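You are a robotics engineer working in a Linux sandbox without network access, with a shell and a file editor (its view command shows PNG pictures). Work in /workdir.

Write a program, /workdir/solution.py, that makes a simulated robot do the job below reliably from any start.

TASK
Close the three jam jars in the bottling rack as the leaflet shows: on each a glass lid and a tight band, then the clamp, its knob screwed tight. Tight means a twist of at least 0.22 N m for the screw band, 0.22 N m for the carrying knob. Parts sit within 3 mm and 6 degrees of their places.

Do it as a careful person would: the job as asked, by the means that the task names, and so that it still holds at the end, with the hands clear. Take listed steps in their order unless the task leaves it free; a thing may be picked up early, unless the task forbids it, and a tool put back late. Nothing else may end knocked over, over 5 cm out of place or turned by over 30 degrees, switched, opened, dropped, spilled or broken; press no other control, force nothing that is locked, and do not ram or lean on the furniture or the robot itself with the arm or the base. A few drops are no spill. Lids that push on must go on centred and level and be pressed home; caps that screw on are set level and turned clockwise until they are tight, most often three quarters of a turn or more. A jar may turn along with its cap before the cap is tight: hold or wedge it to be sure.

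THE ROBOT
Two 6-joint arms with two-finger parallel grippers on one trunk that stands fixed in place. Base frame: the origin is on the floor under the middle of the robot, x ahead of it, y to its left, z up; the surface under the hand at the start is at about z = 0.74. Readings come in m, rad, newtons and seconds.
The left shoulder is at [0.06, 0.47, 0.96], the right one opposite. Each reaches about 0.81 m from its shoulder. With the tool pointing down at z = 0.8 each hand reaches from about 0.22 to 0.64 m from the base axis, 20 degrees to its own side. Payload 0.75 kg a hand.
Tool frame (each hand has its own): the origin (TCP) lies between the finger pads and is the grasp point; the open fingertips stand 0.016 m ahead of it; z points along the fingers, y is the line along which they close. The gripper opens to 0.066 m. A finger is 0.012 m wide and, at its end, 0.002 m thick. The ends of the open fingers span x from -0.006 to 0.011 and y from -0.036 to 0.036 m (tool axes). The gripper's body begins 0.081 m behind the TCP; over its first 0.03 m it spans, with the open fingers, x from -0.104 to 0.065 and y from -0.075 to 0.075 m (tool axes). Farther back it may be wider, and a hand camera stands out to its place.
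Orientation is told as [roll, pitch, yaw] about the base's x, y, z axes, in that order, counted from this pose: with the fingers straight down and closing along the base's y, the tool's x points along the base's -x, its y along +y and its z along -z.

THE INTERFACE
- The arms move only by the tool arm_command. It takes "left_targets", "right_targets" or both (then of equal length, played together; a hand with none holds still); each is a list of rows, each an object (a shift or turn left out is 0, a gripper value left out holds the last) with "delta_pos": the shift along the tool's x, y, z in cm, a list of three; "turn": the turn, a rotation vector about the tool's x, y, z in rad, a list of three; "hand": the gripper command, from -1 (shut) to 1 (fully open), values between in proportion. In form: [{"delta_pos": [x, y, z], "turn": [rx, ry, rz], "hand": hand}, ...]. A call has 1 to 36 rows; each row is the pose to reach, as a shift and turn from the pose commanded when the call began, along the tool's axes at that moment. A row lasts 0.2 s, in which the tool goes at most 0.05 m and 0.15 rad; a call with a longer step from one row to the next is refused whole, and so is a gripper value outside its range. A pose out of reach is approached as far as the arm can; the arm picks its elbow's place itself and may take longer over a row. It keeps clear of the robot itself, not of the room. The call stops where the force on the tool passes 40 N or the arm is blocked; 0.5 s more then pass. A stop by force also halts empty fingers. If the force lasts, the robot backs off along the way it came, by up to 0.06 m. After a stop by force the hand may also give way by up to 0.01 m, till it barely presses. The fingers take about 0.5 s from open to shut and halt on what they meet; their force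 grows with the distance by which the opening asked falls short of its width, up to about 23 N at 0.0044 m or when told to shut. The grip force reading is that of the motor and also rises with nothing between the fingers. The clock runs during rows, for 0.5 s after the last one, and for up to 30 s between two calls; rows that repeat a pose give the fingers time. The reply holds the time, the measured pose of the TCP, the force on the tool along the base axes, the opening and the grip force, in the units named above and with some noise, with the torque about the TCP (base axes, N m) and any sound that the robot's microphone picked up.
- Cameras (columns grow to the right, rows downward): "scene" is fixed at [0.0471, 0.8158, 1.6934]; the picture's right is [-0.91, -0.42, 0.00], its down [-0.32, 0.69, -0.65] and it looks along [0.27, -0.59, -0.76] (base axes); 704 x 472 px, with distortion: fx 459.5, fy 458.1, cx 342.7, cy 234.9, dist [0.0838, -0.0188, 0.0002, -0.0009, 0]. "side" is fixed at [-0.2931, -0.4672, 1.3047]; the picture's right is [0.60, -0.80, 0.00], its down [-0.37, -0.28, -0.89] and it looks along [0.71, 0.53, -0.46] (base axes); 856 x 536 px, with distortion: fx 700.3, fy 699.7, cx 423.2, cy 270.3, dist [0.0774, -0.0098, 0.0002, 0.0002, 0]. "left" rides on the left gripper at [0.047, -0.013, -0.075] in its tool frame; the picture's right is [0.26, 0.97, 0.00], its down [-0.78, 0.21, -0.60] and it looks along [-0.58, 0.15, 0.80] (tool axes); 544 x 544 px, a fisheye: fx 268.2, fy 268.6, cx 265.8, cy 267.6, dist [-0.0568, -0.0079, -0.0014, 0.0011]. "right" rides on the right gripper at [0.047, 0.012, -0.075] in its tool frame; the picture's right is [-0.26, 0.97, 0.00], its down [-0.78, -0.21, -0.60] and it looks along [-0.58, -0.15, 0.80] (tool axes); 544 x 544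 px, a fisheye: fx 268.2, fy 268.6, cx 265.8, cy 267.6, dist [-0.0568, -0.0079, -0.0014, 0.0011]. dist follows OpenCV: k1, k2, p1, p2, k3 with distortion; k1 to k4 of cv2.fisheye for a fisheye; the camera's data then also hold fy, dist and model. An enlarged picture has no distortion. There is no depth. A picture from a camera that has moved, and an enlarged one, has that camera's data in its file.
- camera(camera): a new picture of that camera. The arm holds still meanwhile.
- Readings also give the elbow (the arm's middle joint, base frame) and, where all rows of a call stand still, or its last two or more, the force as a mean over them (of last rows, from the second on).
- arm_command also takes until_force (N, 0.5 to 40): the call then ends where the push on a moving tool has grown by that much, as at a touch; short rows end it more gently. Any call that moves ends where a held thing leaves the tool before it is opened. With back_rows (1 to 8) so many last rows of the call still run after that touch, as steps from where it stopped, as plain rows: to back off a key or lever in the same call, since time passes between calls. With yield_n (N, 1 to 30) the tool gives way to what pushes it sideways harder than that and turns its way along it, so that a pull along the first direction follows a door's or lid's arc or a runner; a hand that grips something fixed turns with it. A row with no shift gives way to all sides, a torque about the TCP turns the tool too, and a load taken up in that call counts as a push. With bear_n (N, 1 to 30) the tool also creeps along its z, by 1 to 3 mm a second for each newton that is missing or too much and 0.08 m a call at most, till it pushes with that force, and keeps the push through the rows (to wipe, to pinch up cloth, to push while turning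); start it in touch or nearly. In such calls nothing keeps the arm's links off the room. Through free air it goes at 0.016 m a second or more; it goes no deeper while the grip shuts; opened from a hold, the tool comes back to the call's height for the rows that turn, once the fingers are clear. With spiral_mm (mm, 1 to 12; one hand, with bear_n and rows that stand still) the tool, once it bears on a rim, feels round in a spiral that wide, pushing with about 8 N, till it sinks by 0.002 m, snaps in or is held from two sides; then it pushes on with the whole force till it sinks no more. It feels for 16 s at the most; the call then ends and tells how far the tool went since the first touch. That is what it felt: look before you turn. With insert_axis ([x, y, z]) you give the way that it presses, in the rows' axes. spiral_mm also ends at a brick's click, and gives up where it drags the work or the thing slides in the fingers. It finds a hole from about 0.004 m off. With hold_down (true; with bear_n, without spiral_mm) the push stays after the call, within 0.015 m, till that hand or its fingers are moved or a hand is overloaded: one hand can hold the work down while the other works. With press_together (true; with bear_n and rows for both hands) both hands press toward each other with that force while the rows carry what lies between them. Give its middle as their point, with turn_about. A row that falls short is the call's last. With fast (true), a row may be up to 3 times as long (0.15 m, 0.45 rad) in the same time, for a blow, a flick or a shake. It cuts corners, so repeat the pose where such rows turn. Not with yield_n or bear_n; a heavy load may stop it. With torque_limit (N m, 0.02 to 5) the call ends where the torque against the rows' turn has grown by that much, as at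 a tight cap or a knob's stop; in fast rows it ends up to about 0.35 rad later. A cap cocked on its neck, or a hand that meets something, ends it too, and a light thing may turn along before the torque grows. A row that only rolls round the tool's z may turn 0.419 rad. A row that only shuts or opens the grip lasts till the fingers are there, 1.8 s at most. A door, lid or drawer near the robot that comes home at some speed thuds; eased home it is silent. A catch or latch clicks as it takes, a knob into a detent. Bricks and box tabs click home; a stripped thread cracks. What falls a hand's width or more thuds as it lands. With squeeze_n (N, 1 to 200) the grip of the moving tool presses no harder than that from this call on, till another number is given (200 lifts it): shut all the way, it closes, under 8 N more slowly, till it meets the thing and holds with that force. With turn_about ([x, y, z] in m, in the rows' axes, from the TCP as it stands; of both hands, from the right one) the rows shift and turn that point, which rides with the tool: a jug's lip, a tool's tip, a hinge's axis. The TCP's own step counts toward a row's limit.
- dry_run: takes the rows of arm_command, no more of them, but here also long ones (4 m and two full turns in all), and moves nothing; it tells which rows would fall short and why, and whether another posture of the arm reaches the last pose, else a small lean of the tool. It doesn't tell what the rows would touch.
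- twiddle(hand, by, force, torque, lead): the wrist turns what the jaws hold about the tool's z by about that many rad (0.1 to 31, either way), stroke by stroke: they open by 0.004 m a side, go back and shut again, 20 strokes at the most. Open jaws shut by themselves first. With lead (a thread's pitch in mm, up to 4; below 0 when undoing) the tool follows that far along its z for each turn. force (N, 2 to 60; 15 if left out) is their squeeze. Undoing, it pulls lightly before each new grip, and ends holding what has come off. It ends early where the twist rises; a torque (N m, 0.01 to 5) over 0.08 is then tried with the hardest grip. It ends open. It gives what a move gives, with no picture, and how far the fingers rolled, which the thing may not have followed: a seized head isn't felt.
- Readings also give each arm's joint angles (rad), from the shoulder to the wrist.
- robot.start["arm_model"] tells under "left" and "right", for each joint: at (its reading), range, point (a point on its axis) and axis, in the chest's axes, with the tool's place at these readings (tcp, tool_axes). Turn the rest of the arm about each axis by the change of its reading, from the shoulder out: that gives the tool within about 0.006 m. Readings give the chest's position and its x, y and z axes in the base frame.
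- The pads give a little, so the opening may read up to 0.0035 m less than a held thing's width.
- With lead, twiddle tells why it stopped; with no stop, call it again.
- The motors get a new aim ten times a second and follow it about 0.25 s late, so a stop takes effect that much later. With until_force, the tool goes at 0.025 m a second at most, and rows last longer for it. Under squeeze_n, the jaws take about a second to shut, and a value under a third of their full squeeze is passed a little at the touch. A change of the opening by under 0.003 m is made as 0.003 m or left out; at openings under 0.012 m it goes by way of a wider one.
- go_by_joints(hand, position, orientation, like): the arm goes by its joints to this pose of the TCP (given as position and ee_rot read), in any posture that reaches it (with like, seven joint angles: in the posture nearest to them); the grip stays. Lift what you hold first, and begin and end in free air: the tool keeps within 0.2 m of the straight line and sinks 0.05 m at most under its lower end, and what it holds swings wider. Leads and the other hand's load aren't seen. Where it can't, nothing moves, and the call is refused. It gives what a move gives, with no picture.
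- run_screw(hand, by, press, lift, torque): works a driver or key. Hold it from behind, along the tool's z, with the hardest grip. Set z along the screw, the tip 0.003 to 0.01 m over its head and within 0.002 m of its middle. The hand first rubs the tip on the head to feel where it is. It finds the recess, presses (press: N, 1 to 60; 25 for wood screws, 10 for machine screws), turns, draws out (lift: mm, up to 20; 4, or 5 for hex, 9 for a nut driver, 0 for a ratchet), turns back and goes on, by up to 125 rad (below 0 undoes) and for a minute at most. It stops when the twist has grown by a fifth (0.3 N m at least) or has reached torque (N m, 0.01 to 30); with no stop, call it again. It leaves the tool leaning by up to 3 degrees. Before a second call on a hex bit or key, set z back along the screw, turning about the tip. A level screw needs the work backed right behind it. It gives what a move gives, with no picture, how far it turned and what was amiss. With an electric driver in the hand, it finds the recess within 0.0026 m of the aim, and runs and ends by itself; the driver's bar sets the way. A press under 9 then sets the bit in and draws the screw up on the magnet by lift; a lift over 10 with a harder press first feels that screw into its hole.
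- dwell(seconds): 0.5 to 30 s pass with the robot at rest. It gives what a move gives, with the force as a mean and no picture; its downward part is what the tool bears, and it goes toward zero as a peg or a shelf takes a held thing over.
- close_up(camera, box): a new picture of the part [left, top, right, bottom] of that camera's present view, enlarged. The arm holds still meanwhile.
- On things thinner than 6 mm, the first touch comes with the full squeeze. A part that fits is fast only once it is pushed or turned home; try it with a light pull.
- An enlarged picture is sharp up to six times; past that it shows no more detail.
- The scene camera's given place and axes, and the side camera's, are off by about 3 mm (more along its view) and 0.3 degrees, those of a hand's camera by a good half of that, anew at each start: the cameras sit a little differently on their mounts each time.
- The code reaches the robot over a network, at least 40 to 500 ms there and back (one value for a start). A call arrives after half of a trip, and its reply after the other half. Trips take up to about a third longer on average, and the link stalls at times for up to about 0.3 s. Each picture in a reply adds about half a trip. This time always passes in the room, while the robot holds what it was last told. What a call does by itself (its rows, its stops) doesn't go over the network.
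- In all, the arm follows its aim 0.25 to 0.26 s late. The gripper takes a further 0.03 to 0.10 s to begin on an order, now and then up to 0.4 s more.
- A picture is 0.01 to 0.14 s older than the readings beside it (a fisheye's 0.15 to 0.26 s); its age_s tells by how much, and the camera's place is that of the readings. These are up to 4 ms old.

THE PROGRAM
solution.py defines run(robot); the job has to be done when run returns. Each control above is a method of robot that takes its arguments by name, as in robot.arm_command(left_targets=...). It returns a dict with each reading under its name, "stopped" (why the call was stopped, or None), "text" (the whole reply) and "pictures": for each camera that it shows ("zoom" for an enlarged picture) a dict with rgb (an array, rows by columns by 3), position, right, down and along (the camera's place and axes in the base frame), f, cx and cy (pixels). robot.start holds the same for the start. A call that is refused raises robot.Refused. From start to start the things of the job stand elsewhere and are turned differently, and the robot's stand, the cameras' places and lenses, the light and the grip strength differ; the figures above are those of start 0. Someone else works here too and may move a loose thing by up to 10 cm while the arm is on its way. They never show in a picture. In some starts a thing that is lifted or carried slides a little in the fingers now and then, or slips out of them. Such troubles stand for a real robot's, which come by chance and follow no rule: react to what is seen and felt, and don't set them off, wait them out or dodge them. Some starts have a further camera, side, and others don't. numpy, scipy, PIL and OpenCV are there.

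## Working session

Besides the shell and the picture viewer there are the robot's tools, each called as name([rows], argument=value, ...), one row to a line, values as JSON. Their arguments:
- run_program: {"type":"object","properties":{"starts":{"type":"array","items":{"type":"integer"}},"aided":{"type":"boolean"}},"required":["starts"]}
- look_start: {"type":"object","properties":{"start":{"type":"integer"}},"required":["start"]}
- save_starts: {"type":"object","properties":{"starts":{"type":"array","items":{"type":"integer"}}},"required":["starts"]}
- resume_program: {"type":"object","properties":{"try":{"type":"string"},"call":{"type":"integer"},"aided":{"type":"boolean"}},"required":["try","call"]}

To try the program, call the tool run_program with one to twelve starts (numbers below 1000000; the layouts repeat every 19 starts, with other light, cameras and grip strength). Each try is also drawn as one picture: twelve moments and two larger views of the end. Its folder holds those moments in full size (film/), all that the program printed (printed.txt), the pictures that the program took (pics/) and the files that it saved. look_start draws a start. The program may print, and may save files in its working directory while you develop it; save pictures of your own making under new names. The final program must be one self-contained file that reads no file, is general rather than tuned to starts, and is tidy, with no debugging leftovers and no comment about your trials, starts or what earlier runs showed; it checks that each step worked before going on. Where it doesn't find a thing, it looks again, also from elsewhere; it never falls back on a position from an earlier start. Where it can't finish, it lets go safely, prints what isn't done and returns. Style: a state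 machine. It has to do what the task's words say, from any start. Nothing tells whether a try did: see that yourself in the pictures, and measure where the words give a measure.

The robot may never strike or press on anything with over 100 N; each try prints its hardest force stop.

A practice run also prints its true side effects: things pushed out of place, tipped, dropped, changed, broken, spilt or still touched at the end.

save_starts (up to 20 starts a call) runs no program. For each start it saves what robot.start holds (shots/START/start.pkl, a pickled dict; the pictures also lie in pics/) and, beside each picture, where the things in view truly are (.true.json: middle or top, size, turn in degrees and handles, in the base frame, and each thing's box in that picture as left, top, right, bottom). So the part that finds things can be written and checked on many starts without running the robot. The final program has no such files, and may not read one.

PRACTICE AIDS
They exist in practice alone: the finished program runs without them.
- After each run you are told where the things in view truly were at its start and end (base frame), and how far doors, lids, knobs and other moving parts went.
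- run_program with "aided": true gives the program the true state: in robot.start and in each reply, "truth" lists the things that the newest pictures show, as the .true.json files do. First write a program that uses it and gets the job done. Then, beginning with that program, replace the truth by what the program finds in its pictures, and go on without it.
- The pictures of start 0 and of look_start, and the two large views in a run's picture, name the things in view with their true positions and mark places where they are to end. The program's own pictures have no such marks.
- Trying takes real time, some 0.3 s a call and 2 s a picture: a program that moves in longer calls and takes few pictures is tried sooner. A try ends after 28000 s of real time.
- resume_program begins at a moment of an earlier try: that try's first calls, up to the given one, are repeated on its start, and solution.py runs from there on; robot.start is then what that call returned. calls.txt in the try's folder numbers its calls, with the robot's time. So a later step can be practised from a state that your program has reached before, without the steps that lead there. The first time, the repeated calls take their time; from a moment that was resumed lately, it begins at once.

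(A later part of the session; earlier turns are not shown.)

```bash
cd /workdir; cat src/a_geometry.py src/b_shapes.py
```

```text
"""Closes three jam jars in a bottling rack: jars, glass lids, screw bands, clamp and knob, in the leaflet's order.

Things are found by fitting models of their edges to the pictures. Each hand picture that shows the rack or the board
also corrects where that hand is believed to be. The job itself is the state machine Job at the end of this file.
"""
import enum
import itertools

import cv2
import numpy as np
from scipy.spatial import ConvexHull
from scipy.spatial.transform import Rotation

MM = 0.001
DEG = np.pi / 180
UP = np.array([0.0, 0.0, 1.0])
TOOL_DOWN = np.diag([-1.0, 1.0, -1.0])
TABLE_Z = 0.74
SAFE_HEIGHT = TABLE_Z + 0.185
FULL_OPENING = 0.066
FINGER_TIP = 0.016
TIPS = UP * FINGER_TIP
TIGHT_TWIST = 0.22


# ---------------------------------------------------------------- geometry

def rot(vector):
    return cv2.Rodrigues(np.asarray(vector, float))[0]


def rot_y(angle):
    return rot([0, angle, 0])


def rot_z(angle):
    return rot([0, 0, angle])


def rotvec(R):
    return Rotation.from_matrix(R).as_rotvec()


def unit(v):
    return v / np.maximum(np.linalg.norm(v, axis=-1, keepdims=True), 1e-12)


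def wrap(angle, period=2 * np.pi):
    return (angle + period / 2) % period - period / 2


def heading(v):
    return np.arctan2(v[1], v[0])


def swing(a, b):
    """The shortest rotation that takes direction a to direction b."""
    axis = np.cross(a, b)
    return rot(unit(axis) * np.arctan2(np.linalg.norm(axis), np.dot(a, b)))


def pose(R=None, p=(0, 0, 0)):
    T = np.eye(4)
    T[:3, 3] = p
    if R is not None:
        T[:3, :3] = R
    return T


def spun(angles):
    poses = np.tile(np.eye(4), (len(angles), 1, 1))
    poses[:, :3, :3] = Rotation.from_rotvec(np.outer(angles, UP)).as_matrix()
    return poses


def inv(T):
    return pose(T[:3, :3].T, -T[:3, :3].T @ T[:3, 3])


def apply(T, points):
    return np.asarray(points) @ T[:3, :3].T + T[:3, 3]


def shifted(T, shift):
    T = T.copy()
    T[..., :3, 3] += shift
    return T


def raised(T, height):
    return shifted(T, UP * height)


def turned(T, R, centre):
    return pose(R, centre - R @ centre) @ T


def tilt(T):
    return np.arccos(np.clip(T[2, 2], -1, 1))


def gap(A, B):
    """The shift and turn, in the outer axes, that lead from pose A to pose B."""
    return np.r_[B[:3, 3] - A[:3, 3], rotvec(B[:3, :3] @ A[:3, :3].T)]


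def nudged(T, twist):
    return pose(rot(twist[3:]) @ T[:3, :3], T[:3, 3] + twist[:3])


def carried(twists, offset):
    """The same motions (columns), told about a point that lies an offset away."""
    return np.vstack([twists[:3] + np.cross(twists[3:].T, offset).T, twists[3:]])


def line(A, B, step, turn_step):
    """Evenly spaced poses from A (left out) to B."""
    twist = gap(A, B)
    n = int(np.ceil(max(np.linalg.norm(twist[:3]) / step, np.linalg.norm(twist[3:]) / turn_step, 1)))
    return [nudged(A, twist * (i + 1) / n) for i in range(n)]


def polygon(radius, z, corners, centre=(0, 0)):
    a = np.arange(corners) * 2 * np.pi / corners
    return np.c_[centre[0] + radius * np.cos(a), centre[1] + radius * np.sin(a), np.full(corners, z)]


class Solid:
    """A convex piece of matter, given by its corners in millimetres."""

    def __init__(self, *corners):
        self.corners = np.vstack(corners) * MM
        planes = np.unique(ConvexHull(self.corners).equations.round(6), axis=0)
        self.normals, self.offsets = planes[:, :3], planes[:, 3]

    def surface(self, spacing):
        """Points all over it, about so far apart."""
        points = []
        for triangle in self.corners[ConvexHull(self.corners).simplices]:
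            n = int(2 * np.ptp(triangle, axis=0).max() / spacing) + 1
            points.append([(i, j, n - i - j) for i in range(n + 1) for j in range(n + 1 - i)] @ triangle / n)
        points = np.vstack([self.corners, *points])
        return points[np.unique(np.rint(points / spacing), axis=0, return_index=True)[1]]

    def hides(self, points, eye, margin):
        """Which points cannot be seen from the eye, the solid being grown by the margin."""
        at_eye = self.normals @ eye + self.offsets - margin
        slope = (points - eye) @ self.normals.T
        t = -at_eye / np.where(np.abs(slope) < 1e-9, 1e-9, slope)
        enter = np.where(slope <= -1e-9, t, 0).max(axis=1)
        leave = np.where(slope > -1e-9, t, 1).min(axis=1)
        return np.maximum(enter, 0) < np.minimum(leave, 1)


def prism(radius, z0, z1, corners=16, centre=(0, 0)):
    return Solid(polygon(radius, z0, corners, centre), polygon(radius, z1, corners, centre))


def box(xs, ys, zs):
    return np.array(list(itertools.product(xs, ys, zs)), float)


# ---------------------------------------------------------------- what the things look like
# Sizes are in millimetres, each thing's origin is the middle of its foot. An edge is a row of:
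# point (3), tangent (3), a direction to its coloured side (3), and the colour expected there.

ANY, BLUE, RED, GOLD, DARK, MINT = range(6)
SPINS = np.arange(48) * 7.5 * DEG
SOCKET_CIRCLE = 62
SOCKETS = polygon(SOCKET_CIRCLE, 0, 3)[:, :2]
BOARD_HALF = np.array([310, 150])
BOARD_THICKNESS = 12


def edge_rows(points, tangents, inward, colour):
    rows = np.empty((len(points), 10))
    rows[:, :3], rows[:, 3:6], rows[:, 6:9], rows[:, 9] = points * MM, unit(tangents), unit(inward), colour
    return rows


def curve(points, colour):
    tangents = np.roll(points, -1, 0) - np.roll(points, 1, 0)
    return edge_rows(points, tangents, points.mean(axis=0) - points, colour)


def stack_edges(rings, eye, colour, spacing, creases=(), ridges=False):
    """The silhouette of a convex stack of polygons, and the visible part of the rings named in creases."""
    rings = np.array(rings)
    after = np.roll(rings, -1, 1)
    middle = rings.mean(axis=(0, 1))
    normals = np.cross(after[:-1] - rings[:-1], rings[1:] - rings[:-1])
    walls = ((eye - rings[:-1]) * normals).sum(axis=2) > 0
    n = rings.shape[1]
    facing = np.vstack([np.full(n, eye[2] < rings[0, 0, 2]), walls, np.full(n, eye[2] > rings[-1, 0, 2])])
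    before = np.roll(walls, 1, 1)
    creased = np.isin(np.arange(len(rings)), creases)[:, None]
    groups = [(rings, after, facing[:-1] ^ facing[1:], colour), (rings, after, facing[:-1] & facing[1:] & creased, ANY),
              (rings[:-1], rings[1:], walls ^ before, colour), (rings[:-1], rings[1:], walls & before & ridges, ANY)]
    rows = []
    for starts, ends, chosen, kind in groups:
        a, b = starts[chosen], ends[chosen]
        counts = np.maximum(1, np.round(np.linalg.norm(b - a, axis=1) / spacing)).astype(int)
        which = np.repeat(np.arange(len(a)), counts)
        share = (np.arange(len(which)) - (np.cumsum(counts) - counts)[which] + 0.5) / counts[which]
        points = a[which] + (b - a)[which] * share[:, None]
        rows.append(edge_rows(points, (b - a)[which], middle - points, kind))
    return np.vstack(rows)


def lathe(profile, corners=48, centre=(0, 0)):
    return [polygon(radius, z, corners, centre) for radius, z in profile]


class Grip:
    """A way to hold a shape: a point of the fingers, depth behind their tips, meets its axis at a height."""

    def __init__(self, height, width, depth=0, leans=range(-36, 55, 6), every=1, first=0, cost=0):
        self.height, self.width, self.depth = height * MM, width * MM, depth * MM
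        self.leans, self.cost = np.array(leans) * DEG, cost
        self.allowed = np.arange(len(SPINS)) % every == first
        self.opening = min(self.width + 13 * MM, FULL_OPENING)

    def tools(self, lean, spins):
        """Tool poses in the shape's frame, leaning toward each of the headings in spins."""
        R = rot_y(lean) @ np.diag([1.0, -1, -1])
        point = [4 * MM * np.clip(lean / 0.4, -0.5, 1) * (self.depth == 0), 0, FINGER_TIP - self.depth]
        return spun(spins) @ pose(R, UP * self.height - R @ point)


class Shape:
    """solids: the matter; opaque: what hides its own edges; period: its turn of symmetry.

    contrasts: how it stands out from above at the height level, as (colour, a ring that has more of it,
    a ring that has less, the usual difference); topples: whether it may lie on its side;
    enough: the least share of its edges that must be met; entry: how far over its place it first engages;
    slides: how far over its place it is let go.
    """
    opaque = ()
    period = None
    topples = False
    slides = 0

    @property
    def turns(self):
        """The SPINS, by index, after which it is the same as before."""
        return range(0, len(SPINS), round(self.period / SPINS[1]) if self.period else 1)

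    def visible_edges(self, eye):
        rows = np.vstack(self.edges(eye / MM))
        for solid in self.opaque:
            rows = rows[~solid.hides(rows[:, :3], eye, -0.4 * MM)]
        return rows


class Board(Shape):
    name, height, enough = 'board', BOARD_THICKNESS * MM, 0.33
    solids = [Solid(box([-310, 310], [-150, 150], [0, BOARD_THICKNESS]))]

    def edges(self, eye):
        corners = np.array([[1, 1], [-1, 1], [-1, -1], [1, -1]])
        rings = [np.c_[corners * (BOARD_HALF - inset), np.full(4, z)] for inset, z in ((0.5, 0.5), (0.5, 11.5))]
        return [stack_edges(rings, eye, BLUE, 8)]


class Rack(Shape):
    name, height, period = 'rack', 124 * MM, 120 * DEG
    level, contrasts, enough = 10 * MM, [(BLUE, (0, 95), (105, 125), 2.0)], 0.27
    solids = opaque = ([prism(99, 0, 9, 32), prism(8, 10, 95), prism(4, 95, 124, 8)]
                       + [prism(34.4, 10, 32, 6, centre) for centre in SOCKETS])

    def edges(self, eye):
        rows = [stack_edges(lathe([(99, 0.3), (100, 2), (100, 8), (98, 10)], 120), eye, BLUE, 6),
                stack_edges(lathe([(8, 45), (8, 95)], 16), eye, ANY, 4),
                stack_edges(lathe([(3.9, 99), (3.9, 123), (3, 124)], 12), eye, ANY, 3)]
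        rows[1:] = [part[part[:, 2] > low * MM] for part, low in zip(rows[1:], (45.5, 99.5))]
        return rows + [stack_edges(lathe([(34.4, 10), (34.4, 32)], 6, centre), eye, ANY, 5, creases=[1], ridges=True)
                       for centre in SOCKETS]


class Jar(Shape):
    name, height, period = 'jar', 74 * MM, 60 * DEG
    level, contrasts, topples = 34 * MM, [(RED, (0, 22), (45, 55), 0.7)], True
    enough, entry = 0.24, 22 * MM
    grips = [Grip(63, 43, leans=range(-18, 55, 6))]
    grips += [Grip(height, width, depth, range(-150, 151, 6), 8, first, cost)
              for height, depth, cost in ((34, 12, 1), (23, 6, 1.6), (14, 3, 2.6)) for width, first in ((58, 4), (50, 0))]
    solids = [Solid(*lathe([(28.9, 0), (28.9, 54), (24, 60)], 6)), prism(21.5, 58, 74)]
    jam = [lathe([(26, 4), (26, 53), (19.7, 59.5)], 6), lathe([(17, 59.5), (17, 66.5)], 36)]
    opaque = [Solid(*rings) for rings in jam]

    def edges(self, eye):
        body = stack_edges(self.jam[0], eye, RED, 3)
        glass = stack_edges(lathe([(28.9, 0), (28.9, 54)], 6), eye, ANY, 4)
        neck = stack_edges(lathe([(21.5, 60), (21.5, 73.7)], 40), eye, ANY, 3, creases=[1])
        rows = [body[body[:, 2] < 59 * MM], glass[glass[:, 2] < 53.9 * MM], neck[neck[:, 2] > 60.1 * MM]]
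        return rows + [curve(self.jam[1][1], RED)]


class Lid(Shape):
    name, height = 'lid', 14 * MM
    level, contrasts = 9 * MM, [(MINT, (0, 10), (15, 23), 0.25)]
    enough, entry, grips = 0.2, 7 * MM, [Grip(7, 43, leans=range(-24, 73, 6))]
    solids = [prism(16.5, 0, 6), prism(21.5, 6, 14)]

    def edges(self, eye):
        gasket = stack_edges(lathe([(21.5, 6), (21.5, 8.7)]), eye, RED, 3, creases=[1])
        glass = stack_edges(lathe([(21.4, 8.7), (21.4, 13), (20.4, 14)]), eye, ANY, 3)
        hole = curve(polygon(16.5, 8.7, 36), RED)
        hole[:, 6:9] *= -1
        return [gasket, glass[glass[:, 2] > 8.8 * MM], hole]


class Band(Shape):
    name, height = 'band', 20 * MM
    level, contrasts = 18 * MM, [(GOLD, (17, 25), (33, 39), 0.6), (DARK, (0, 12), (33, 39), 0.4)]
    enough, entry, grips, pitch = 0.35, 13 * MM, [Grip(7, 52)], 3.4 * MM
    solids = [prism(26, 0, 20)]

    def edges(self, eye):
        wall = stack_edges(lathe([(26, 0), (26, 17), (25.2, 20)], 60), eye, GOLD, 2.5)
        return [wall, curve(polygon(16, 20, 40), ANY)]


class Clamp(Shape):
    name, height, period = 'clamp', 16 * MM, 120 * DEG
    level, contrasts = 16 * MM, [(DARK, (0, 4), (7, 11), 0.7)]
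    enough, entry, grips, slides = 0.3, 29 * MM, [Grip(8, 26)], 2.5 * MM
    blade = np.array([[10, -7.5], [66, -9.5], [70.5, -7], [72.5, 0], [70.5, 7], [66, 9.5], [10, 7.5]])
    blades = [[np.c_[corners, np.full(7, z)] @ rot_z(k * 120 * DEG).T for z in (0, 4)]
              for k, corners in enumerate([blade] * 3)]
    solids = opaque = [prism(13, 0, 16)] + [Solid(*rings) for rings in blades]

    def edges(self, eye):
        arms = np.vstack([stack_edges(rings, eye, ANY, 3.5) for rings in self.blades])
        hub = stack_edges(lathe([(13, 4), (13, 16)], 36), eye, ANY, 2, creases=[1])
        return [arms[np.hypot(arms[:, 0], arms[:, 1]) > 15 * MM], hub[hub[:, 2] > 4.1 * MM],
                curve(polygon(4.6, 16, 16), ANY)]


class Knob(Shape):
    name, height, period = 'knob', 34 * MM, 45 * DEG
    level, contrasts, topples = 26 * MM, [(DARK, (0, 15), (26, 32), 0.8)], True
    enough, entry, grips, pitch = 0.33, 6 * MM, [Grip(21, 36)], 1.25 * MM
    solids = [prism(11, 0, 19), prism(18, 19, 34)]
    opaque = [prism(11, 0, 19), prism(17, 19, 31)]
    lobes = 17.3 + 0.7 * np.cos(8 * np.arange(48) * 2 * np.pi / 48)

    def edges(self, eye):
        head = stack_edges(lathe([(self.lobes, 19), (self.lobes, 31), (self.lobes - 2.6, 34)]), eye, DARK, 2.5)
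        head = head[~self.opaque[0].hides(2 * head[:, :3] - eye * MM, eye * MM, MM)]
        shank = stack_edges(lathe([(11, 0), (11, 19)], 28), eye, DARK, 2.5)
        return [head, shank[shank[:, 2] < 18.9 * MM]]


BOARD, RACK, JAR, LID, BAND, CLAMP, KNOB = Board(), Rack(), Jar(), Lid(), Band(), Clamp(), Knob()

FINGER = Solid(box([-6, 8], [0, 2.5], [16]), box([-27, 22], [4, 26], [-32]), box([-32, 31], [5, 31], [-48]),
               box([-32, 31], [6, 32], [-58]), box([-22, 22], [8, 32], [-80]))
HAND_BODY = [Solid(box([-28, 24], [-78, 78], [-110, -73])), Solid(box([-104, 0], [-25, 25], [-150, -81]))]
CAMERA_AND_WRIST = [Solid(box([38, 66], [-26, 26], [-97, -70])), Solid(box([-35, 35], [-35, 35], [-240, -110]))]
FINGER_POINTS = np.vstack([FINGER.surface(6 * MM), [p for p in FINGER.surface(2.5 * MM) if p[2] > 0]])
BODY_POINTS = np.vstack([solid.surface(9 * MM) for solid in HAND_BODY + CAMERA_AND_WRIST])
PLATFORM = box([0, 0.195], [-1, 1], [0.85])
COUNTER_CORNER = np.array([0.015, -0.33, 0.16])


def hand_solids(opening):
    """The gripper's pieces as (pose in the tool frame, solid)."""
    fingers = [(pose(np.diag([1.0, side, 1.0]), [0, side * opening / 2, 0]), FINGER) for side in (1, -1)]
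    return fingers + [(np.eye(4), solid) for solid in HAND_BODY]


def hand_points(opening):
    finger = FINGER_POINTS + [0, opening / 2, 0]
    return np.vstack([finger, finger * [1, -1, 1], BODY_POINTS])


def counter_room(board, points):
    """By how much points keep more than a safe distance from the counter, whose top overhangs the table's right end."""
    x, y, z = (points - board.T[:3, 3] - COUNTER_CORNER).T
    return np.max([-x, y + np.clip(-z - 0.03, 0, 0.02), z], axis=0).min() - 10 * MM


class Thing:
    """A shape at a pose; merit tells how well it was last seen."""

    def __init__(self, shape, T, merit=0):
        self.shape, self.T, self.merit = shape, T, merit

    @property
    def middle(self):
        return apply(self.T, [0, 0, self.shape.height / 2])

    def pieces(self):
        return [(self.T, solid) for solid in self.shape.solids]

    def moved(self, motion):
        return Thing(self.shape, motion @ self.T, self.merit)

    def turned(self, R, centre):
        return self.moved(turned(np.eye(4), R, centre))

    def levelled(self, most):
        """The thing set upright, unless it is tilted by more than so much."""
        return self if tilt(self.T) > most else self.turned(swing(self.T[:3, 2], UP), self.middle)

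    def over(self, tool):
        """How far its top stands over the fingertips of a tool."""
        return max(apply(T, solid.corners)[:, 2].max() for T, solid in self.pieces()) - apply(tool, TIPS)[2]
```

```bash
cd /workdir; cat src/c_vision.py src/d_kinematics.py src/e_arm.py
```

```text
# ---------------------------------------------------------------- pictures, and fitting shapes to them

def colour_cues(rgb):
    """How blue, red, golden, dark and mint colours are, whatever the light."""
    r, g, b = np.moveaxis(np.log(rgb + 12.0), -1, 0)
    return np.stack([0 * r, b - r, 1.5 * r - 2.4 * g + 0.9 * b, (r + g) / 2 - b, -(r + g + b) / 3, 1.4 * g - r], axis=-1)


class View:
    """A picture with its lens, its camera's pose T, and the solids that ride in front of that camera."""

    def __init__(self, picture):
        self.rgb = cv2.GaussianBlur(picture['rgb'].astype(np.float32), (0, 0), 0.6)
        u, _, vt = np.linalg.svd(np.array([picture['right'], picture['down'], picture['along']]).T)
        self.T = pose(u @ vt, picture['position'])
        self.focal = np.array([picture['f'], picture.get('fy', picture['f'])])
        self.centre = np.array([picture['cx'], picture['cy']])
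        self.dist = picture.get('dist', np.zeros(5))
        self.fisheye = picture.get('model') == 'fisheye'
        self.riders = []

    def project(self, points):
        X = (np.asarray(points) - self.T[:3, 3]) @ self.T[:3, :3]
        k = self.dist
        if self.fisheye:
            r = np.maximum(np.hypot(X[..., 0], X[..., 1]), 1e-9)
            angle = np.minimum(np.arctan2(r, X[..., 2]), 1.6)
            a2 = angle * angle
            flat = X[..., :2] * (angle * (1 + a2 * (k[0] + a2 * (k[1] + a2 * (k[2] + a2 * k[3])))) / r)[..., None]
        else:
            flat = np.clip(X[..., :2] / np.maximum(X[..., 2:], 1e-3), -1.4, 1.4)
            x, y = flat[..., 0], flat[..., 1]
            r2 = x * x + y * y
            skew = np.stack([2 * k[2] * x * y + k[3] * (r2 + 2 * x * x), 2 * k[3] * x * y + k[2] * (r2 + 2 * y * y)], -1)
            flat = flat * (1 + r2 * (k[0] + r2 * (k[1] + r2 * k[4])))[..., None] + skew
        return flat * self.focal + self.centre

    def shows(self, pixels, border=5):
        height, width = self.rgb.shape[:2]
        inside = ((pixels > border) & (pixels < [width - 1 - border, height - 1 - border])).all(axis=-1)
        if self.fisheye:
            inside &= np.linalg.norm(pixels - self.centre, axis=-1) < 1.02 * self.focal[0] - border
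        return inside

    def sees(self, points, things=(), margin=1.0 * MM):
        """Which points lie in the picture and behind neither the hand nor one of the things."""
        seen = self.shows(self.project(points))
        pieces = [(self.T @ T, solid) for T, solid in self.riders] + [p for thing in things for p in thing.pieces()]
        for T, solid in pieces:
            back = inv(T)
            seen[seen] = ~solid.hides(apply(back, points[seen]), apply(back, self.T[:3, 3]), margin)
        return seen

    def sample(self, pixels, image=None):
        pixels = pixels.astype(np.float32)
        image = self.rgb if image is None else image
        return cv2.remap(image, pixels[..., 0], pixels[..., 1], cv2.INTER_LINEAR, borderMode=cv2.BORDER_REPLICATE)


class Trace:
    """The edges that some things should show in a view, and the steps in colour found across each."""
    STEP = 0.5

    def __init__(self, view, things, others, reach):
        self.view = view
        rows = []
        for thing in things:
            edges = thing.shape.visible_edges(apply(inv(thing.T), view.T[:3, 3]))
            edges[:, :9] = (edges[:, :9].reshape(-1, 3) @ thing.T[:3, :3].T).reshape(-1, 9)
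            edges[:, :3] += thing.T[:3, 3]
            cover = [other for other in (*things, *others) if other is not thing and other.shape is not BOARD]
            rows.append(edges[view.sees(edges[:, :3], cover)])
        rows = np.vstack(rows)
        self.points = rows[:, :3]
        self.pixels = view.project(self.points)
        along = unit(view.project(self.points + rows[:, 3:6] * 1e-4) - self.pixels)
        normal = along[:, ::-1] * [1, -1]
        inward = view.project(self.points + rows[:, 6:9] * 1e-4) - self.pixels
        self.normal = normal * np.where((normal * inward).sum(axis=1) < 0, -1, 1)[:, None]
        self.offsets = np.arange(-np.ceil(reach), np.ceil(reach) + 0.1, self.STEP)
        self.strength = self.places = np.zeros((len(rows), len(self.offsets)))
        if len(rows):
            self.measure(along, rows[:, 9].astype(int))

    def measure(self, along, colours):
        steps = np.arange(-5, len(self.offsets) + 5) * self.STEP + self.offsets[0]
        spots = self.pixels[:, None] + self.normal[:, None] * steps[:, None]
        lanes = [self.view.sample(spots + along[:, None] * side) for side in (-1, 0, 1)]
        profile = sum(lanes) / 3
        level = profile.mean(axis=2, keepdims=True)
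        shade = (level + 12) / (level.mean(axis=1, keepdims=True) + 12)
        toned = (profile + 12) / np.where(colours[:, None, None] == BLUE, np.sqrt(shade), 1)
        slope = np.linalg.norm(toned[:, 5:-3] - toned[:, 3:-5], axis=2)
        sideways = np.linalg.norm(lanes[2] - lanes[0], axis=2)[:, 5:-5] / 2
        before, here, after = slope[:, :-2], slope[:, 1:-1], slope[:, 2:]
        peak = (here > before) & (here >= after)
        bend = np.maximum(2 * here - before - after, 1e-6)
        self.places = self.offsets + self.STEP * np.where(peak, (after - before) / (2 * bend), 0)
        floor = 2.0 + 0.035 * profile[:, 5:-5].mean(axis=2)
        cue = np.take_along_axis(colour_cues(profile), colours[:, None, None], axis=2)[..., 0]
        fitting = np.where(colours[:, None] == ANY, 0.7, np.clip((cue[:, 8:-2] - cue[:, 2:-8]) / 0.08, 0.1, 1))
        self.strength = peak * fitting * here ** 2 / (here ** 2 + floor ** 2 + (2 * sideways) ** 2)
        self.strength *= np.sqrt(here / (cv2.dilate(here, np.ones((1, 13))) + 1e-6))

    def lever(self, centre, basis):
        """Pixels that each edge moves along its normal per unit of each twist (about centre) in the basis."""
        moves = basis[:, None, :3] + np.cross(basis[:, None, 3:], self.points - centre)
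        return (((self.view.project(self.points + moves * 0.01) - self.pixels) * self.normal).sum(axis=2) * 100).T

    def match(self, expected, width):
        """Where each edge is found near its expected offset, and how surely."""
        odds = self.strength ** 2 * np.exp(-0.5 * ((self.places - expected[:, None]) / width) ** 2)
        total = odds.sum(axis=1)
        return (odds * self.places).sum(axis=1) / np.maximum(total, 1e-9), total / (total + 0.15)

    def support(self, width=0.9):
        return (self.strength * np.exp(-0.5 * (self.places / width) ** 2)).max(axis=1)


def freedom(shift, turn, R=np.eye(3)):
    """Twists, one standard deviation each, along and about the axes R; those of size 0 are left out."""
    sizes = np.r_[np.broadcast_to(shift, 3), np.broadcast_to(turn, 3)]
    return (np.kron(np.eye(2), R.T) * sizes[:, None])[sizes > 0]


def motion(twist, centre):
    return shifted(turned(np.eye(4), rot(twist[3:]), centre), twist[:3])


class Fit:
    """Moves things as one, within the freedom given, till their edges lie on those in the views.

    x: the motion found, by twist of the basis; information: how well each is known; count: the edges in sight;
    quality: the share of them that is met; found: the first of the things, moved.
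    """
    EDGE_NOISE = 1.5

    def __init__(self, views, things, basis, centre, others=(), widths=(3.0, 1.8, 1.0), start=None):
        self.x = np.zeros(len(basis)) if start is None else start
        self.information = np.eye(len(basis))
        for width in (*widths, None):
            twist = self.x @ basis
            moved = [thing.moved(motion(twist, centre)) for thing in things]
            self.traces = [Trace(view, moved, others, 2.5 * (width or 1) + 1) for view in views]
            if width:
                self.settle([trace.lever(centre + twist[:3], basis) for trace in self.traces], width)
        support = np.concatenate([trace.support() for trace in self.traces])
        self.count = len(support)
        self.quality = support.sum() / (self.count + 5)
        self.found = Thing(moved[0].shape, moved[0].T, self.quality - 0.004 * self.x @ self.x)

    def settle(self, levers, width):
        step = np.zeros(len(self.x))
        for narrow in (1, 1, 0.8, 0.7):
            self.information, pull = np.eye(len(step)), -self.x
            for trace, lever in zip(self.traces, levers):
                found, weight = trace.match(lever @ step, width * narrow)
                weighted = lever.T * weight / (self.EDGE_NOISE * max(width, 1)) ** 2
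                self.information, pull = self.information + weighted @ lever, pull + weighted @ found
            step = np.linalg.solve(self.information, pull)
        self.x = self.x + step


def search(views, things, basis, centre, others=(), tries=4):
    """The best of several fits, begun at the most promising of many poses spread over the freedom."""
    spreads = [np.linalg.norm(Trace(view, things, others, 1).lever(centre, basis), axis=1) for view in views]
    spread = np.percentile(np.concatenate(spreads + [[1.0]]), 80)
    blur = max(1.0, spread / 4)
    samples = np.random.default_rng(0).normal(size=(2500, len(basis)))
    samples[0] = 0
    score, count = np.zeros(len(samples)), 5
    for view in views:
        trace = Trace(view, things, others, min(3 * spread + 2, 70))
        if len(trace.points):
            bell = np.exp(-0.5 * ((trace.offsets[:, None] - trace.offsets) / blur) ** 2)
            table = np.cbrt(trace.strength ** 3 @ bell ** 3)
            index = np.rint((trace.lever(centre, basis) @ samples.T - trace.offsets[0]) / trace.STEP).astype(int)
            score += np.take_along_axis(np.minimum(table, 1), np.clip(index, 0, len(bell) - 1), axis=1).sum(axis=0)
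            count += len(table)
    score = score / count - 0.004 * (samples ** 2).sum(axis=1)
    widths = tuple(w for w in (9.0, 5.0, 3.0) if w < 2.2 * blur) + (1.8, 1.0)
    fits = []
    for _ in range(tries):
        best = samples[np.argmax(score)]
        score[np.linalg.norm(samples - best, axis=1) < 1] = -np.inf
        fits.append(Fit(views, things, basis, centre, others, widths, best))
    return max(fits, key=lambda fit: fit.found.merit)


# ---------------------------------------------------------------- the arm's kinematics

class Chain:
    """Waist, shoulder, elbow, forearm roll, wrist pitch and wrist roll of one arm."""

    def __init__(self, start, side):
        model = start['arm_model'][side]
        points = np.array(model['point'])
        self.shoulder = points[1] @ np.array(start['chest axes']) + start['chest position']
        upper = points[3] - points[1]
        self.upper, self.fore = np.linalg.norm(upper), np.linalg.norm(points[5] - points[3])
        self.hand = np.linalg.norm(model['tcp'] - points[5])
        self.crook = np.arctan2(upper @ np.cross(model['axis'][1], UP), upper[2]) - model['at'][1]
        self.limits = np.delete(model['range'], 2, axis=0)
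        self.senses = np.where([1, 0, 0, 1, 0, 1], np.sign(model['axis'][0][2]), 1)

    def frames(self, q):
        """The tool's pose, and each joint's axis and a point on it."""
        waist = rot_z(q[0])
        elbow = self.shoulder + waist @ rot_y(q[1] + self.crook)[:, 2] * self.upper
        forearm = waist @ rot_y(q[1] + q[2]) @ rot_z(q[3])
        wrist = elbow + forearm[:, 2] * self.fore
        R = forearm @ rot_y(q[4]) @ rot_z(q[5])
        axes = np.array([UP, waist[:, 1], waist[:, 1], forearm[:, 2], forearm[:, 1], R[:, 2]])
        points = np.array([self.shoulder, self.shoulder, elbow, wrist, wrist, wrist])
        return pose(R, wrist + R[:, 2] * self.hand), axes, points

    def pose(self, q):
        return self.frames(q)[0]

    def jacobian(self, q):
        T, axes, points = self.frames(q)
        return np.vstack([np.cross(axes, T[:3, 3] - points).T, axes.T])

    def wrist(self, T):
        return T[..., :3, 3] - T[..., :3, 2] * self.hand - self.shoulder

    def joints(self, T):
        """The joint angles for one pose or many; out of reach, those of the stretched arm."""
        x, y, z = np.moveaxis(self.wrist(T), -1, 0)
        cosine = (x * x + y * y + z * z - self.upper ** 2 - self.fore ** 2) / (2 * self.upper * self.fore)
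        waist, bend = np.arctan2(y, x), np.arccos(np.clip(cosine, -1, 1))
        rise = np.arctan2(np.hypot(x, y), z) - np.arctan2(self.fore * np.sin(bend), self.upper + self.fore * np.cos(bend))
        forearm = Rotation.from_euler('ZY', np.stack([waist, rise + bend], axis=-1)).as_matrix()
        W = np.swapaxes(forearm, -1, -2) @ T[..., :3, :3]
        return np.stack([waist, rise - self.crook, bend + self.crook, np.arctan2(W[..., 1, 2], W[..., 0, 2]),
                         np.arccos(np.clip(W[..., 2, 2], -1, 1)), np.arctan2(W[..., 2, 1], -W[..., 2, 0])], axis=-1)

    def slack(self, q):
        """About how far, in rad, joint angles are from their limits, the stretched arm and the straight wrist."""
        room = np.minimum(q - self.limits[:, 0], self.limits[:, 1] - q) * [1, 2, 1, 1, 1, 0.4]
        return np.min([(room - [0.2, 0.06, 0.2, 0.85, 0.1, 0.1]).min(axis=-1),
                       q[..., 2] - self.crook - 0.28, q[..., 4] - 0.2], axis=0)

    def within_reach(self, T):
        """The pose, leant about the fingertips where the arm would otherwise have to stretch."""
        for _ in range(30):
            wrist = self.wrist(T)
            if np.linalg.norm(wrist) < 0.993 * (self.upper + self.fore):
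                break
            T = turned(T, rot(unit(np.cross(T[:3, 2], wrist)) * 0.008), apply(T, TIPS))
        return T

    def drawn_in(self, T):
        """The pose, shifted toward the shoulder till the elbow is well bent."""
        wrist = self.wrist(T)
        return shifted(T, unit(wrist) * min(0.97 * (self.upper + self.fore) - np.linalg.norm(wrist), 0))


# ---------------------------------------------------------------- driving an arm

class Arm:
    """One arm's motors. Poses here are as the motors read them.

    Friction makes each joint rest behind its command, by a lag that depends on the way it last went;
    the lags are learnt while moving and added to the commands.
    """
    USUAL_LAGS = np.array([[2, 48, 17, 2, 3, 2], [-2, 1, -1, -2, -4, -2]]) * 0.001

    def __init__(self, robot, side):
        self.robot, self.side = robot, side
        self.chain = Chain(robot.start, side)
        self.lags = self.USUAL_LAGS.copy()
        self.in_doubt = True
        self.read(robot.start)
        self.command = self.reading

    def read(self, reply):
        value = {key.removeprefix(self.side + '_'): entry for key, entry in reply.items()}
        self.reading = pose(Rotation.from_euler('xyz', value['ee_rot']).as_matrix() @ TOOL_DOWN, value['position'])
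        self.q = self.chain.joints(self.reading)
        self.opening = value['gripper_width']
        self.force, self.moment = np.array(value['contact_force']), np.array(value['moment'])
        self.stopped = reply.get('stopped')
        if self.stopped:
            self.command = self.reading
        self.hindered = any(words in reply.get('text', '') for words in ('out of reach', 'leant on'))
        self.stopped = self.stopped or self.hindered
        self.in_doubt |= bool(self.stopped) or np.linalg.norm(self.force) > 37.5

    def jump(self, T):
        """Goes to a pose by the joints, after which the commanded pose is known exactly."""
        angles = Rotation.from_matrix(T[:3, :3] @ TOOL_DOWN).as_euler('xyz')
        reply = self.robot.go_by_joints(hand=self.side, position=T[:3, 3].tolist(), orientation=angles.tolist(),
                                        like=np.insert(self.chain.joints(T) * self.chain.senses, 2, 0).tolist())
        self.command, self.in_doubt = T, False
        self.read(reply)
        self.robot.note('cmd', h=self.side, T=self.command)  # dev

    def send(self, commands, opening=None, **options):
        grip = {} if opening is None else {'hand': float(np.clip(2 * opening / FULL_OPENING - 1, -1, 1))}
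        for first in range(0, len(commands), 36):
            batch = commands[first:first + 36]
            steps = [inv(self.command) @ T for T in batch]
            rows = [{'delta_pos': (S[:3, 3] * 100).tolist(), 'turn': rotvec(S[:3, :3]).tolist(), **grip} for S in steps]
            reply = self.robot.arm_command(**{self.side + '_targets': rows}, **options)
            self.command = batch[-1]
            self.read(reply)
            self.robot.note('cmd', h=self.side, T=self.command)  # dev
            if self.stopped:
                break

    def follow(self, path, learn=0, jump=False, **options):
        """Moves through a list of joint angles; returns whether it got to the end without a stop."""
        if self.in_doubt:
            self.jump(self.chain.pose(self.q - self.lags.mean(axis=0)))
            note('   resync', '#%d' % self.robot.n)  # dev
        q, commands = self.q, [self.command]
        lag = q - self.chain.joints(self.command)
        way = np.zeros(6)
        for index, goal in enumerate(path):
            pull = np.clip(np.abs(goal - q) / 0.002, 0, 1)
            way += (np.sign(goal - q) - way) * pull
            lag += (np.where(goal > q, self.lags[1], self.lags[0]) - lag) * pull
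            for stage in [goal] if index else [q, goal]:
                commands += line(commands[-1], self.chain.pose(stage - lag), 48 * MM, 0.145)
            q = goal
        if jump:
            self.jump(commands[-1])
        else:
            self.send(commands[1:], **options)
        if not self.stopped:
            self.lags[(way > 0).astype(int), range(6)] += learn * np.abs(way) * np.clip(self.q - q, -0.02, 0.02)
            self.lags = self.USUAL_LAGS + np.clip(self.lags - self.USUAL_LAGS, -0.03, 0.03)
        return not self.stopped

    def trim(self, T, point, tolerances):
        """Corrects the pose about a point of the tool, sparing the sticky shoulder and never pressing down hard."""
        lags, lowered = self.lags.copy(), 0
        for _ in range(5):
            error = gap(self.reading @ pose(p=point), T @ pose(p=point)) / tolerances
            if np.linalg.norm(error) < 1 or self.hindered:
                return
            lowered -= error[2] * tolerances[2]
            if lowered > 15 * MM:
                break
            J = carried(self.chain.jacobian(self.q), self.reading[:3, :3] @ point) / tolerances[:, None]
            for used in ([1, 0, 1, 1, 1, 1], [1] * 6):
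                step = np.linalg.lstsq(J * used, error, rcond=1e-4)[0]
                if np.linalg.norm(J @ step - error) < 0.7:
                    break
            self.follow([self.q + step], learn=0.3, jump=True)
        if np.linalg.norm(error) > 2:
            self.lags = lags
```

```bash
cd /workdir; cat src/f_calibration.py src/g_hand.py src/h_finding.py
```

```text
# ---------------------------------------------------------------- where the hands truly are

class Calibration:
    """A Kalman filter over the errors of both arms and over the places of board and rack.

    Every hand picture that shows the board or the rack corrects it. The state is in standard deviations.
    """
    ARM = {'left': slice(0, 30), 'right': slice(30, 60)}
    PLACE = {BOARD: slice(60, 63), RACK: slice(63, 66)}
    PLACE_FREEDOM = freedom([5 * MM, 5 * MM, 0], [0, 0, 0.7 * DEG])
    JOINT_ERROR, BASE_ERROR = 0.04, 5 * MM
    MOUNT_FREEDOM = freedom(2 * MM, 0.005)

    def __init__(self):
        self.marks = {}
        self.x, self.P = np.zeros(66), np.eye(66)
        self.last = {}

    def effects(self, chain, q, load):
        """The tool's twist per unit of: joint offsets, base offsets, sag, and what only holds nearby."""
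        T, axes, points = chain.frames(q)
        J = chain.jacobian(q)
        weights = [(8, points[1:3].mean(axis=0)), (7.5, points[2:4].mean(axis=0)),
                   (7, apply(T, [-0.015, 0, -0.11])), (load, T[:3, 3])]
        torques = [sum(w * np.cross(UP, at - points[j]) @ axes[j] for w, at in weights[np.clip(j - 1, 0, 2):])
                   for j in range(6)]
        base = np.eye(6)
        base[:3, 3:] = np.cross(np.eye(3), T[:3, 3] - chain.shoulder).T
        return np.hstack([J * self.JOINT_ERROR, base @ freedom(self.BASE_ERROR, 0.01), J * torques * [0, 0.005, 0.01, 0.03, 0.03, 0.1],
                          freedom(0.5 * MM, 0.002)])

    def tool(self, arm, reading, load=0):
        """The true pose of the tool that reads so."""
        return nudged(reading, self.effects(arm.chain, arm.chain.joints(reading), load) @ self.x[self.ARM[arm.side]][:24])

    def reading(self, arm, tool, load=0):
        """The reading at which the tool truly has this pose."""
        reading = tool
        for _ in range(4):
            reading = nudged(reading, gap(self.tool(arm, reading, load), tool))
        return reading

    def rough_joints(self, arm, tools):
        """About the joint readings for many poses at once."""
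        x = self.x[self.ARM[arm.side]]
        return arm.chain.joints(shifted(tools, -x[6:9] * self.BASE_ERROR)) - x[:6] * self.JOINT_ERROR

    def mount(self, side, nominal):
        return nudged(nominal, self.x[self.ARM[side]][24:] @ self.MOUNT_FREEDOM)

    def place(self, board, rack):
        self.marks.update({BOARD: board, RACK: rack})
        self.loosen(1.5)

    def loosen(self, share):
        """Allows for the rack having been pushed, and the board a little with it."""
        self.P[60:, 60:] += np.diag(share * np.array([0.3, 0.3, 0.2, 1, 1, 3])) ** 2

    def forget_nearby(self, arm):
        way = np.linalg.norm(arm.q - self.last.get(arm.side, arm.q))
        self.last[arm.side] = arm.q
        keep = np.ones(len(self.x))
        keep[self.ARM[arm.side]][18:24] = 0.9 * np.exp(-way / 0.5)
        self.x, self.P = self.x * keep, self.P * np.outer(keep, keep) + np.diag(1 - keep ** 2)

    def register(self, hand, view, mounted, others):
        """Learns from a hand picture and gives it its true pose; returns whether the rack is missing from it."""
        self.forget_nearby(hand.arm)
        missing = False
        for shape in (RACK, BOARD):
            rack = self.marks[RACK]
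            groups = {RACK: [rack] + [thing.moved(rack.T) for thing in mounted], BOARD: [self.marks[BOARD]]}
            cover = others + groups[RACK] * (shape is BOARD)
            tool, view.T, centre = hand.tool, hand.eye, self.marks[shape].T[:3, 3]
            G = np.zeros((6, len(self.x)))
            G[:, self.PLACE[shape]] = self.PLACE_FREEDOM.T
            G[:, self.ARM[hand.side]] = -np.hstack([
                carried(self.effects(hand.chain, hand.arm.q, hand.load), centre - tool[:3, 3]),
                carried(np.kron(np.eye(2), tool[:3, :3]) @ self.MOUNT_FREEDOM, centre - view.T[:3, 3])])
            root = np.linalg.cholesky(G @ self.P @ G.T + freedom(0.3 * MM, 0.002) ** 2)
            fit = search([view], groups[shape], root.T, centre, cover, tries=2)
            view.debug = getattr(view, 'debug', '') + ' %s n%d q%.2f x%.0f' % (shape.name, fit.count, fit.quality, fit.x @ fit.x)  # dev
            if fit.count > 25 and fit.quality > shape.enough:
                self.update(np.linalg.solve(root, G), fit)
            elif shape is RACK:
                missing = fit.count > 150
        view.T = hand.eye
        return missing

    def update(self, sensitivity, fit):
        gain = self.P @ sensitivity.T
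        self.x += gain @ fit.x
        self.P -= gain @ (np.eye(6) - np.linalg.inv(fit.information)) @ gain.T
        for shape, place in self.PLACE.items():
            self.marks[shape].T = nudged(self.marks[shape].T, self.x[place] @ self.PLACE_FREEDOM)
            self.x[place] = 0


# ---------------------------------------------------------------- a hand, in true coordinates

class Setback(Exception):
    """A step did not work out."""


class Hand:
    """An arm with its gripper and camera. held is the thing in the fingers, with its pose in the tool frame."""
    STRIDES = np.array([0.06, 0.06, 0.08, 0.1, 0.1, 0.12])

    def __init__(self, robot, side, calibration):
        self.robot, self.side, self.calibration = robot, side, calibration
        self.arm = Arm(robot, side)
        self.chain = self.arm.chain
        self.first_view = View(robot.start['pictures'][side])
        self.nominal_mount = inv(self.arm.reading) @ self.first_view.T
        self.held, self.held_width, self.parked = None, 0, False

    @property
    def load(self):
        return 2.0 if self.held and self.held.shape is JAR else 0.0

    @property
    def tool(self):
        return self.calibration.tool(self.arm, self.arm.reading, self.load)

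    @property
    def eye(self):
        return self.tool @ self.calibration.mount(self.side, self.nominal_mount)

    @property
    def has_dropped(self):
        return self.held and self.arm.opening < self.held_width - 10 * MM

    def check_grip(self):
        if self.has_dropped:
            raise Setback(f'the {self.held.shape.name} has slipped out of the fingers')

    def reading_for(self, T):
        """The reading for a pose, or for one close to it that is within reach and clear of the counter."""
        if self.calibration.marks:
            room = counter_room(self.calibration.marks[BOARD], apply(T, hand_points(self.arm.opening)))
            T = shifted(T, [0, np.clip(-room, 0, 0.03), 0])
        return self.chain.within_reach(self.calibration.reading(self.arm, T, self.load))

    def slack(self, tools):
        return self.chain.slack(self.calibration.rough_joints(self.arm, tools))

    def riders(self):
        back = inv(self.eye) @ self.tool
        return [(back @ T, solid) for T, solid in hand_solids(self.arm.opening)]

    def look(self, mounted, others):
        view = View(self.robot.camera(camera=self.side)['pictures'][self.side])
        self.arm.reading = view.T @ inv(self.nominal_mount)
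        self.arm.q = self.chain.joints(self.arm.reading)
        view.riders = self.riders()
        before = self.tool  # dev
        cover = others + [self.held.moved(self.tool)] if self.held else others
        view.lacks_rack = self.calibration.register(self, view, mounted, cover)
        note(' look #%d' % self.robot.n, gap(before, self.tool), view.debug)  # dev
        self.robot.note('view', T=view.T, tool=self.tool, side=self.side, w=self.arm.opening, tag=self.robot.n, held=self.held and (self.held.shape.name, self.held.T), rack=self.calibration.marks[RACK].T, board=self.calibration.marks[BOARD].T, mounted=[(t.shape.name, t.T) for t in mounted], others=[(t.shape.name, t.T) for t in cover])  # dev
        return view

    def joint_line(self, start, goal, step):
        return [self.chain.joints(self.chain.within_reach(T)) for T in line(start, goal, step, 0.12)]

    def persist(self, plan, **options):
        """Follows the path that plan gives, anew after a stop that only the joints' friction has caused."""
        patience = 15
        while patience > 0:
            before = self.arm.q
            if self.arm.follow(plan(), **options):
                return
            self.check_grip()
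            patience -= 1 if np.abs(self.arm.q - before).max() > 0.012 else 5
            if self.arm.hindered or self.arm.force[2] > 25:
                break
        raise Setback(f'the {self.side} arm is held up')

    def move(self, T, step=5 * MM, learn=0):
        """Goes straight to a pose."""
        self.persist(lambda: self.joint_line(self.arm.reading, self.reading_for(T), step), learn=learn)

    def settle(self, T, point, sideways, vertical):
        """Brings a point of the tool to where it is at the pose, within so many millimetres."""
        self.arm.trim(self.reading_for(T), point, np.r_[sideways, sideways, vertical, [25 * sideways] * 3] * MM)
        note('  settle', apply(self.tool, point) - apply(T, point), '#%d' % self.robot.n)  # dev

    def grip(self, opening):
        """Shuts or opens the fingers; when they let go under strain, the motors take a new aim of their own."""
        strain = np.abs(self.arm.q - self.chain.joints(self.arm.command))[3:].max()
        self.arm.send([self.arm.command], opening)
        self.arm.in_doubt |= opening > 0 and strain > 0.02

    def aloft(self, T):
        """The pose raised till fingers, camera and load are above everything on the table."""
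        corners = [solid.corners for solid in CAMERA_AND_WRIST] + [box([0], [-0.04, 0.04], [FINGER_TIP])]
        corners += [apply(self.held.T, solid.corners) for solid in self.held.shape.solids] if self.held else []
        return raised(T, max(SAFE_HEIGHT - apply(T, np.vstack(corners))[:, 2].min(), 0))

    def way_to(self, T):
        """Joint angles that lead up, across, and down to a pose."""
        start, end = (self.chain.drawn_in(self.reading_for(self.aloft(at))) for at in (self.tool, T))
        a, b = self.chain.joints(start), self.chain.joints(end)
        path = self.joint_line(self.arm.reading, start, 25 * MM)
        for q in np.linspace(a, b, int(np.max(np.abs(b - a) / self.STRIDES)) + 2)[1:]:
            tool = self.calibration.tool(self.arm, self.chain.pose(q), self.load)
            path.append(self.chain.joints(self.reading_for(self.aloft(tool))))
        path += self.joint_line(end, self.reading_for(T), 20 * MM)
        return path + path[-1:]

    def travel(self, T, opening=None):
        self.parked = False
        self.persist(lambda: self.way_to(T), opening=opening)

    def park(self, outward=12 * DEG):
        """Rests the hand in front of its shoulder, swung outward by so much."""
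        self.move(raised(self.aloft(raised(self.tool, -0.05)), 0.05), 30 * MM)
        waist = rot_z(outward * np.sign(self.chain.shoulder[1]))
        self.arm.jump(pose(waist @ TOOL_DOWN, self.chain.shoulder + waist @ [0.22, 0, 0.07]))
        self.parked = True


# ---------------------------------------------------------------- finding things on the table

ON_SIDE = rot_y(90 * DEG) @ rot_z(30 * DEG)
CELL = 2 * MM
TABLE_GRID = np.stack(np.meshgrid(np.arange(0.16, 0.86, CELL), np.arange(-0.56, 0.56, CELL), [TABLE_Z],
                                  indexing='ij'), axis=-1)[:, :, 0]


def beyond(board, points):
    """How far points lie outside the board, along its length and along its width."""
    return np.abs(apply(inv(board.T), points)[..., :2]) - BOARD_HALF * MM


def clarity(eye, points):
    """How well, from 0 to 1, a hand's camera shows points of the table: near and from above is best."""
    rays = eye[:3, 3] - points
    distance = np.linalg.norm(rays, axis=-1)
    return (np.minimum(0.32 / distance, 1) * rays[..., 2] / distance) ** 2


def clearest(things):
    return max(filter(None, things), key=lambda thing: thing.merit, default=None)


def ring_mean(image, radii):
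    steps = np.arange(-radii[1] // 2, radii[1] // 2 + 1) * CELL / MM
    distance = np.hypot(*np.meshgrid(steps, steps))
    kernel = ((distance >= radii[0]) & (distance <= radii[1])).astype(np.float32)
    return cv2.filter2D(image.astype(np.float32), -1, kernel / kernel.sum())


def likely_spots(shape, views, board, known, count):
    """Places where the views show the shape's colours, best first, as (point, strength)."""
    points = TABLE_GRID + UP * shape.level
    if board:
        points[..., 2] += BOARD.height * np.clip(1.3 - beyond(board, points).max(axis=-1) / 0.02, 0, 1)
    total, weight = np.zeros(points.shape[:2]), 0.5
    coarse = points[1::3, 1::3]
    for view in views:
        seen = view.sees(coarse.reshape(-1, 3), known).reshape(coarse.shape[:2])
        seen = cv2.resize(seen.astype(np.float32), total.shape[::-1]) > 0.99
        cues = colour_cues(view.sample(view.project(points))) * seen[..., None]
        score, usable = 1.0, seen
        for colour, more, less, usual in shape.contrasts:
            shares = [ring_mean(seen, ring) for ring in (more, less)]
            means = [ring_mean(cues[..., colour], ring) / (share + 1e-3) for ring, share in zip((more, less), shares)]
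            score = np.minimum(score, np.tanh((means[0] - means[1]) / usual))
            usable = usable & (shares[0] > 0.8) & (shares[1] > 0.4)
        worth = usable * (2 * clarity(view.T, points) if view.fisheye else 1)
        total, weight = total + worth * score, weight + worth
    total /= weight
    if board:
        total[(beyond(board, points) > [0.08, 0.2]).any(axis=-1)] = -1
    spots = []
    for _ in range(count):
        best = np.unravel_index(np.argmax(total), total.shape)
        spots.append((points[best], total[best]))
        total[np.linalg.norm(points - points[best], axis=-1) < 0.03] = -1
    return [(point, strength) for point, strength in spots if strength > 0.1]


def grounded(shape, R, spot, ground):
    """The pose, turned by R, in which a shape touches the ground under a spot."""
    lowest = min((solid.corners @ R[2]).min() for solid in shape.solids)
    return pose(R, [*(spot - R[:, 2] * shape.level)[:2], ground - lowest])


def resting_poses(shape, spot, board):
    """The ways in which a shape may rest at a spot: flat, tilted on the board's edge, or on its side."""
    outside = beyond(board, spot)
    grounds = [TABLE_Z + BOARD.height] * int(outside.max() < 0.008) + [TABLE_Z] * int(outside.max() > 0.005)
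    spins = [rot_z(a) for a in np.arange(0, shape.period or 0.1, 30 * DEG)]
    spin = 10 * DEG if shape.period else 0
    shift = 2 * MM + shape.height / 20
    for ground, S in itertools.product(grounds, spins):
        yield grounded(shape, S, spot, ground), freedom([shift, shift, 0.5 * MM], [0, 0, spin])
    for axis in np.flatnonzero((outside > -0.008) & (outside.max() < 0.025 + shape.level)):
        outward = board.T[:3, axis] * np.sign(board.T[:3, axis] @ (spot - board.T[:3, 3]))
        for angle, S in itertools.product((15, 33, 50), spins):
            R = rot(np.cross(UP, outward) * angle * DEG) @ S
            yield grounded(shape, R, spot, TABLE_Z), freedom([shift, shift, 1.5 * MM], [6 * DEG, 6 * DEG, spin])
    for ground, angle in itertools.product(grounds * shape.topples, np.arange(12) * 30 * DEG):
        R = rot_z(angle) @ ON_SIDE
        yield grounded(shape, R, spot, ground), freedom([shift, shift, 1.5 * MM], [4 * DEG, 4 * DEG, 10 * DEG])


def identify(shape, spot, views, board, known, breadth):
    """The shape in the pose that best explains the views, at a spot or, with more breadth, farther around it."""
    around = spot + polygon(0.025, 0, 8)
    clearness = [view.sees(around, known).mean() ** 2 / np.linalg.norm(view.T[:3, 3] - spot) for view in views]
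    chosen = [views[i] for i in np.argsort(clearness)[::-1][:3] if clearness[i] > 0.4 * max(clearness)]
    options = [Thing(shape, pose(p=spot))]
    for T, basis in resting_poses(shape, spot, board) if chosen else ():
        thing = Thing(shape, T)
        options.append(search(chosen, [thing], basis * np.repeat([breadth, 1], 3), thing.middle, known, breadth).found)
        options[-1].merit -= 0.02 * (tilt(T) > 0.1)
    return clearest(options)


def find_parts(shape, wanted, views, board, known):
    """Up to so many things of a shape that the views show, besides the known ones."""
    found = []
    for spot, strength in likely_spots(shape, views, board, known, 14):
        others = known + found
        sure = sum(thing.merit > 1.3 * shape.enough for thing in found)
        if sure < wanted and all(np.linalg.norm(other.middle - spot) > 0.035 for other in others):
            thing = identify(shape, spot, views, board, others, 1)
            if strength > 0.4 and 0.5 < thing.merit / shape.enough < 1.3:
                thing = clearest([thing, identify(shape, spot, views, board, others, 2)])
            note('  cand', shape.name, spot, '%.2f %.2f' % (strength, thing.merit), thing)  # dev
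            if thing.merit > shape.enough and all(np.linalg.norm(other.middle - thing.middle) > 0.03 for other in others):
                found.append(thing)
    return sorted(found, key=lambda thing: -thing.merit)[:wanted]


def slide_board(views, board, rack):
    """The board, moved along its length to where the views show its ends."""
    guesses = [board.moved(pose(p=board.T[:3, 0] * shift)) for shift in np.arange(-90, 91, 6) * MM]
    basis = freedom([3 * MM, 3 * MM, 0], [0, 0, 0.4 * DEG])
    return clearest(Fit(views, [guess], basis, guess.middle, [rack]).found for guess in guesses)


def find_rack(view, mounted, yaw):
    """Yields the board and the rack, turned about as yaw tells, if a fixed camera shows it with what is mounted on it."""
    for spot, _ in likely_spots(RACK, [view], None, [], 1):
        poses = shifted(spun(yaw + np.arange(-45, 61, 15) * DEG), [*spot[:2], TABLE_Z + BOARD.height])
        groups = [[Thing(RACK, T)] + [thing.moved(T) for thing in mounted] for T in poses]
        rack = clearest(search([view], things, freedom([0.012, 0.012, 0], [0, 0, 7 * DEG]), spot).found for things in groups)
        note('rack', rack.merit)  # dev
        if rack.merit > RACK.enough:
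            board = Thing(BOARD, pose(rot_z(90 * DEG), [*spot[:2], TABLE_Z]))
            board = search([view], [board], freedom([0.04, 0.04, 0], [0, 0, 4 * DEG]), spot, [rack], tries=12).found
            yield slide_board([view], board, rack), rack
```

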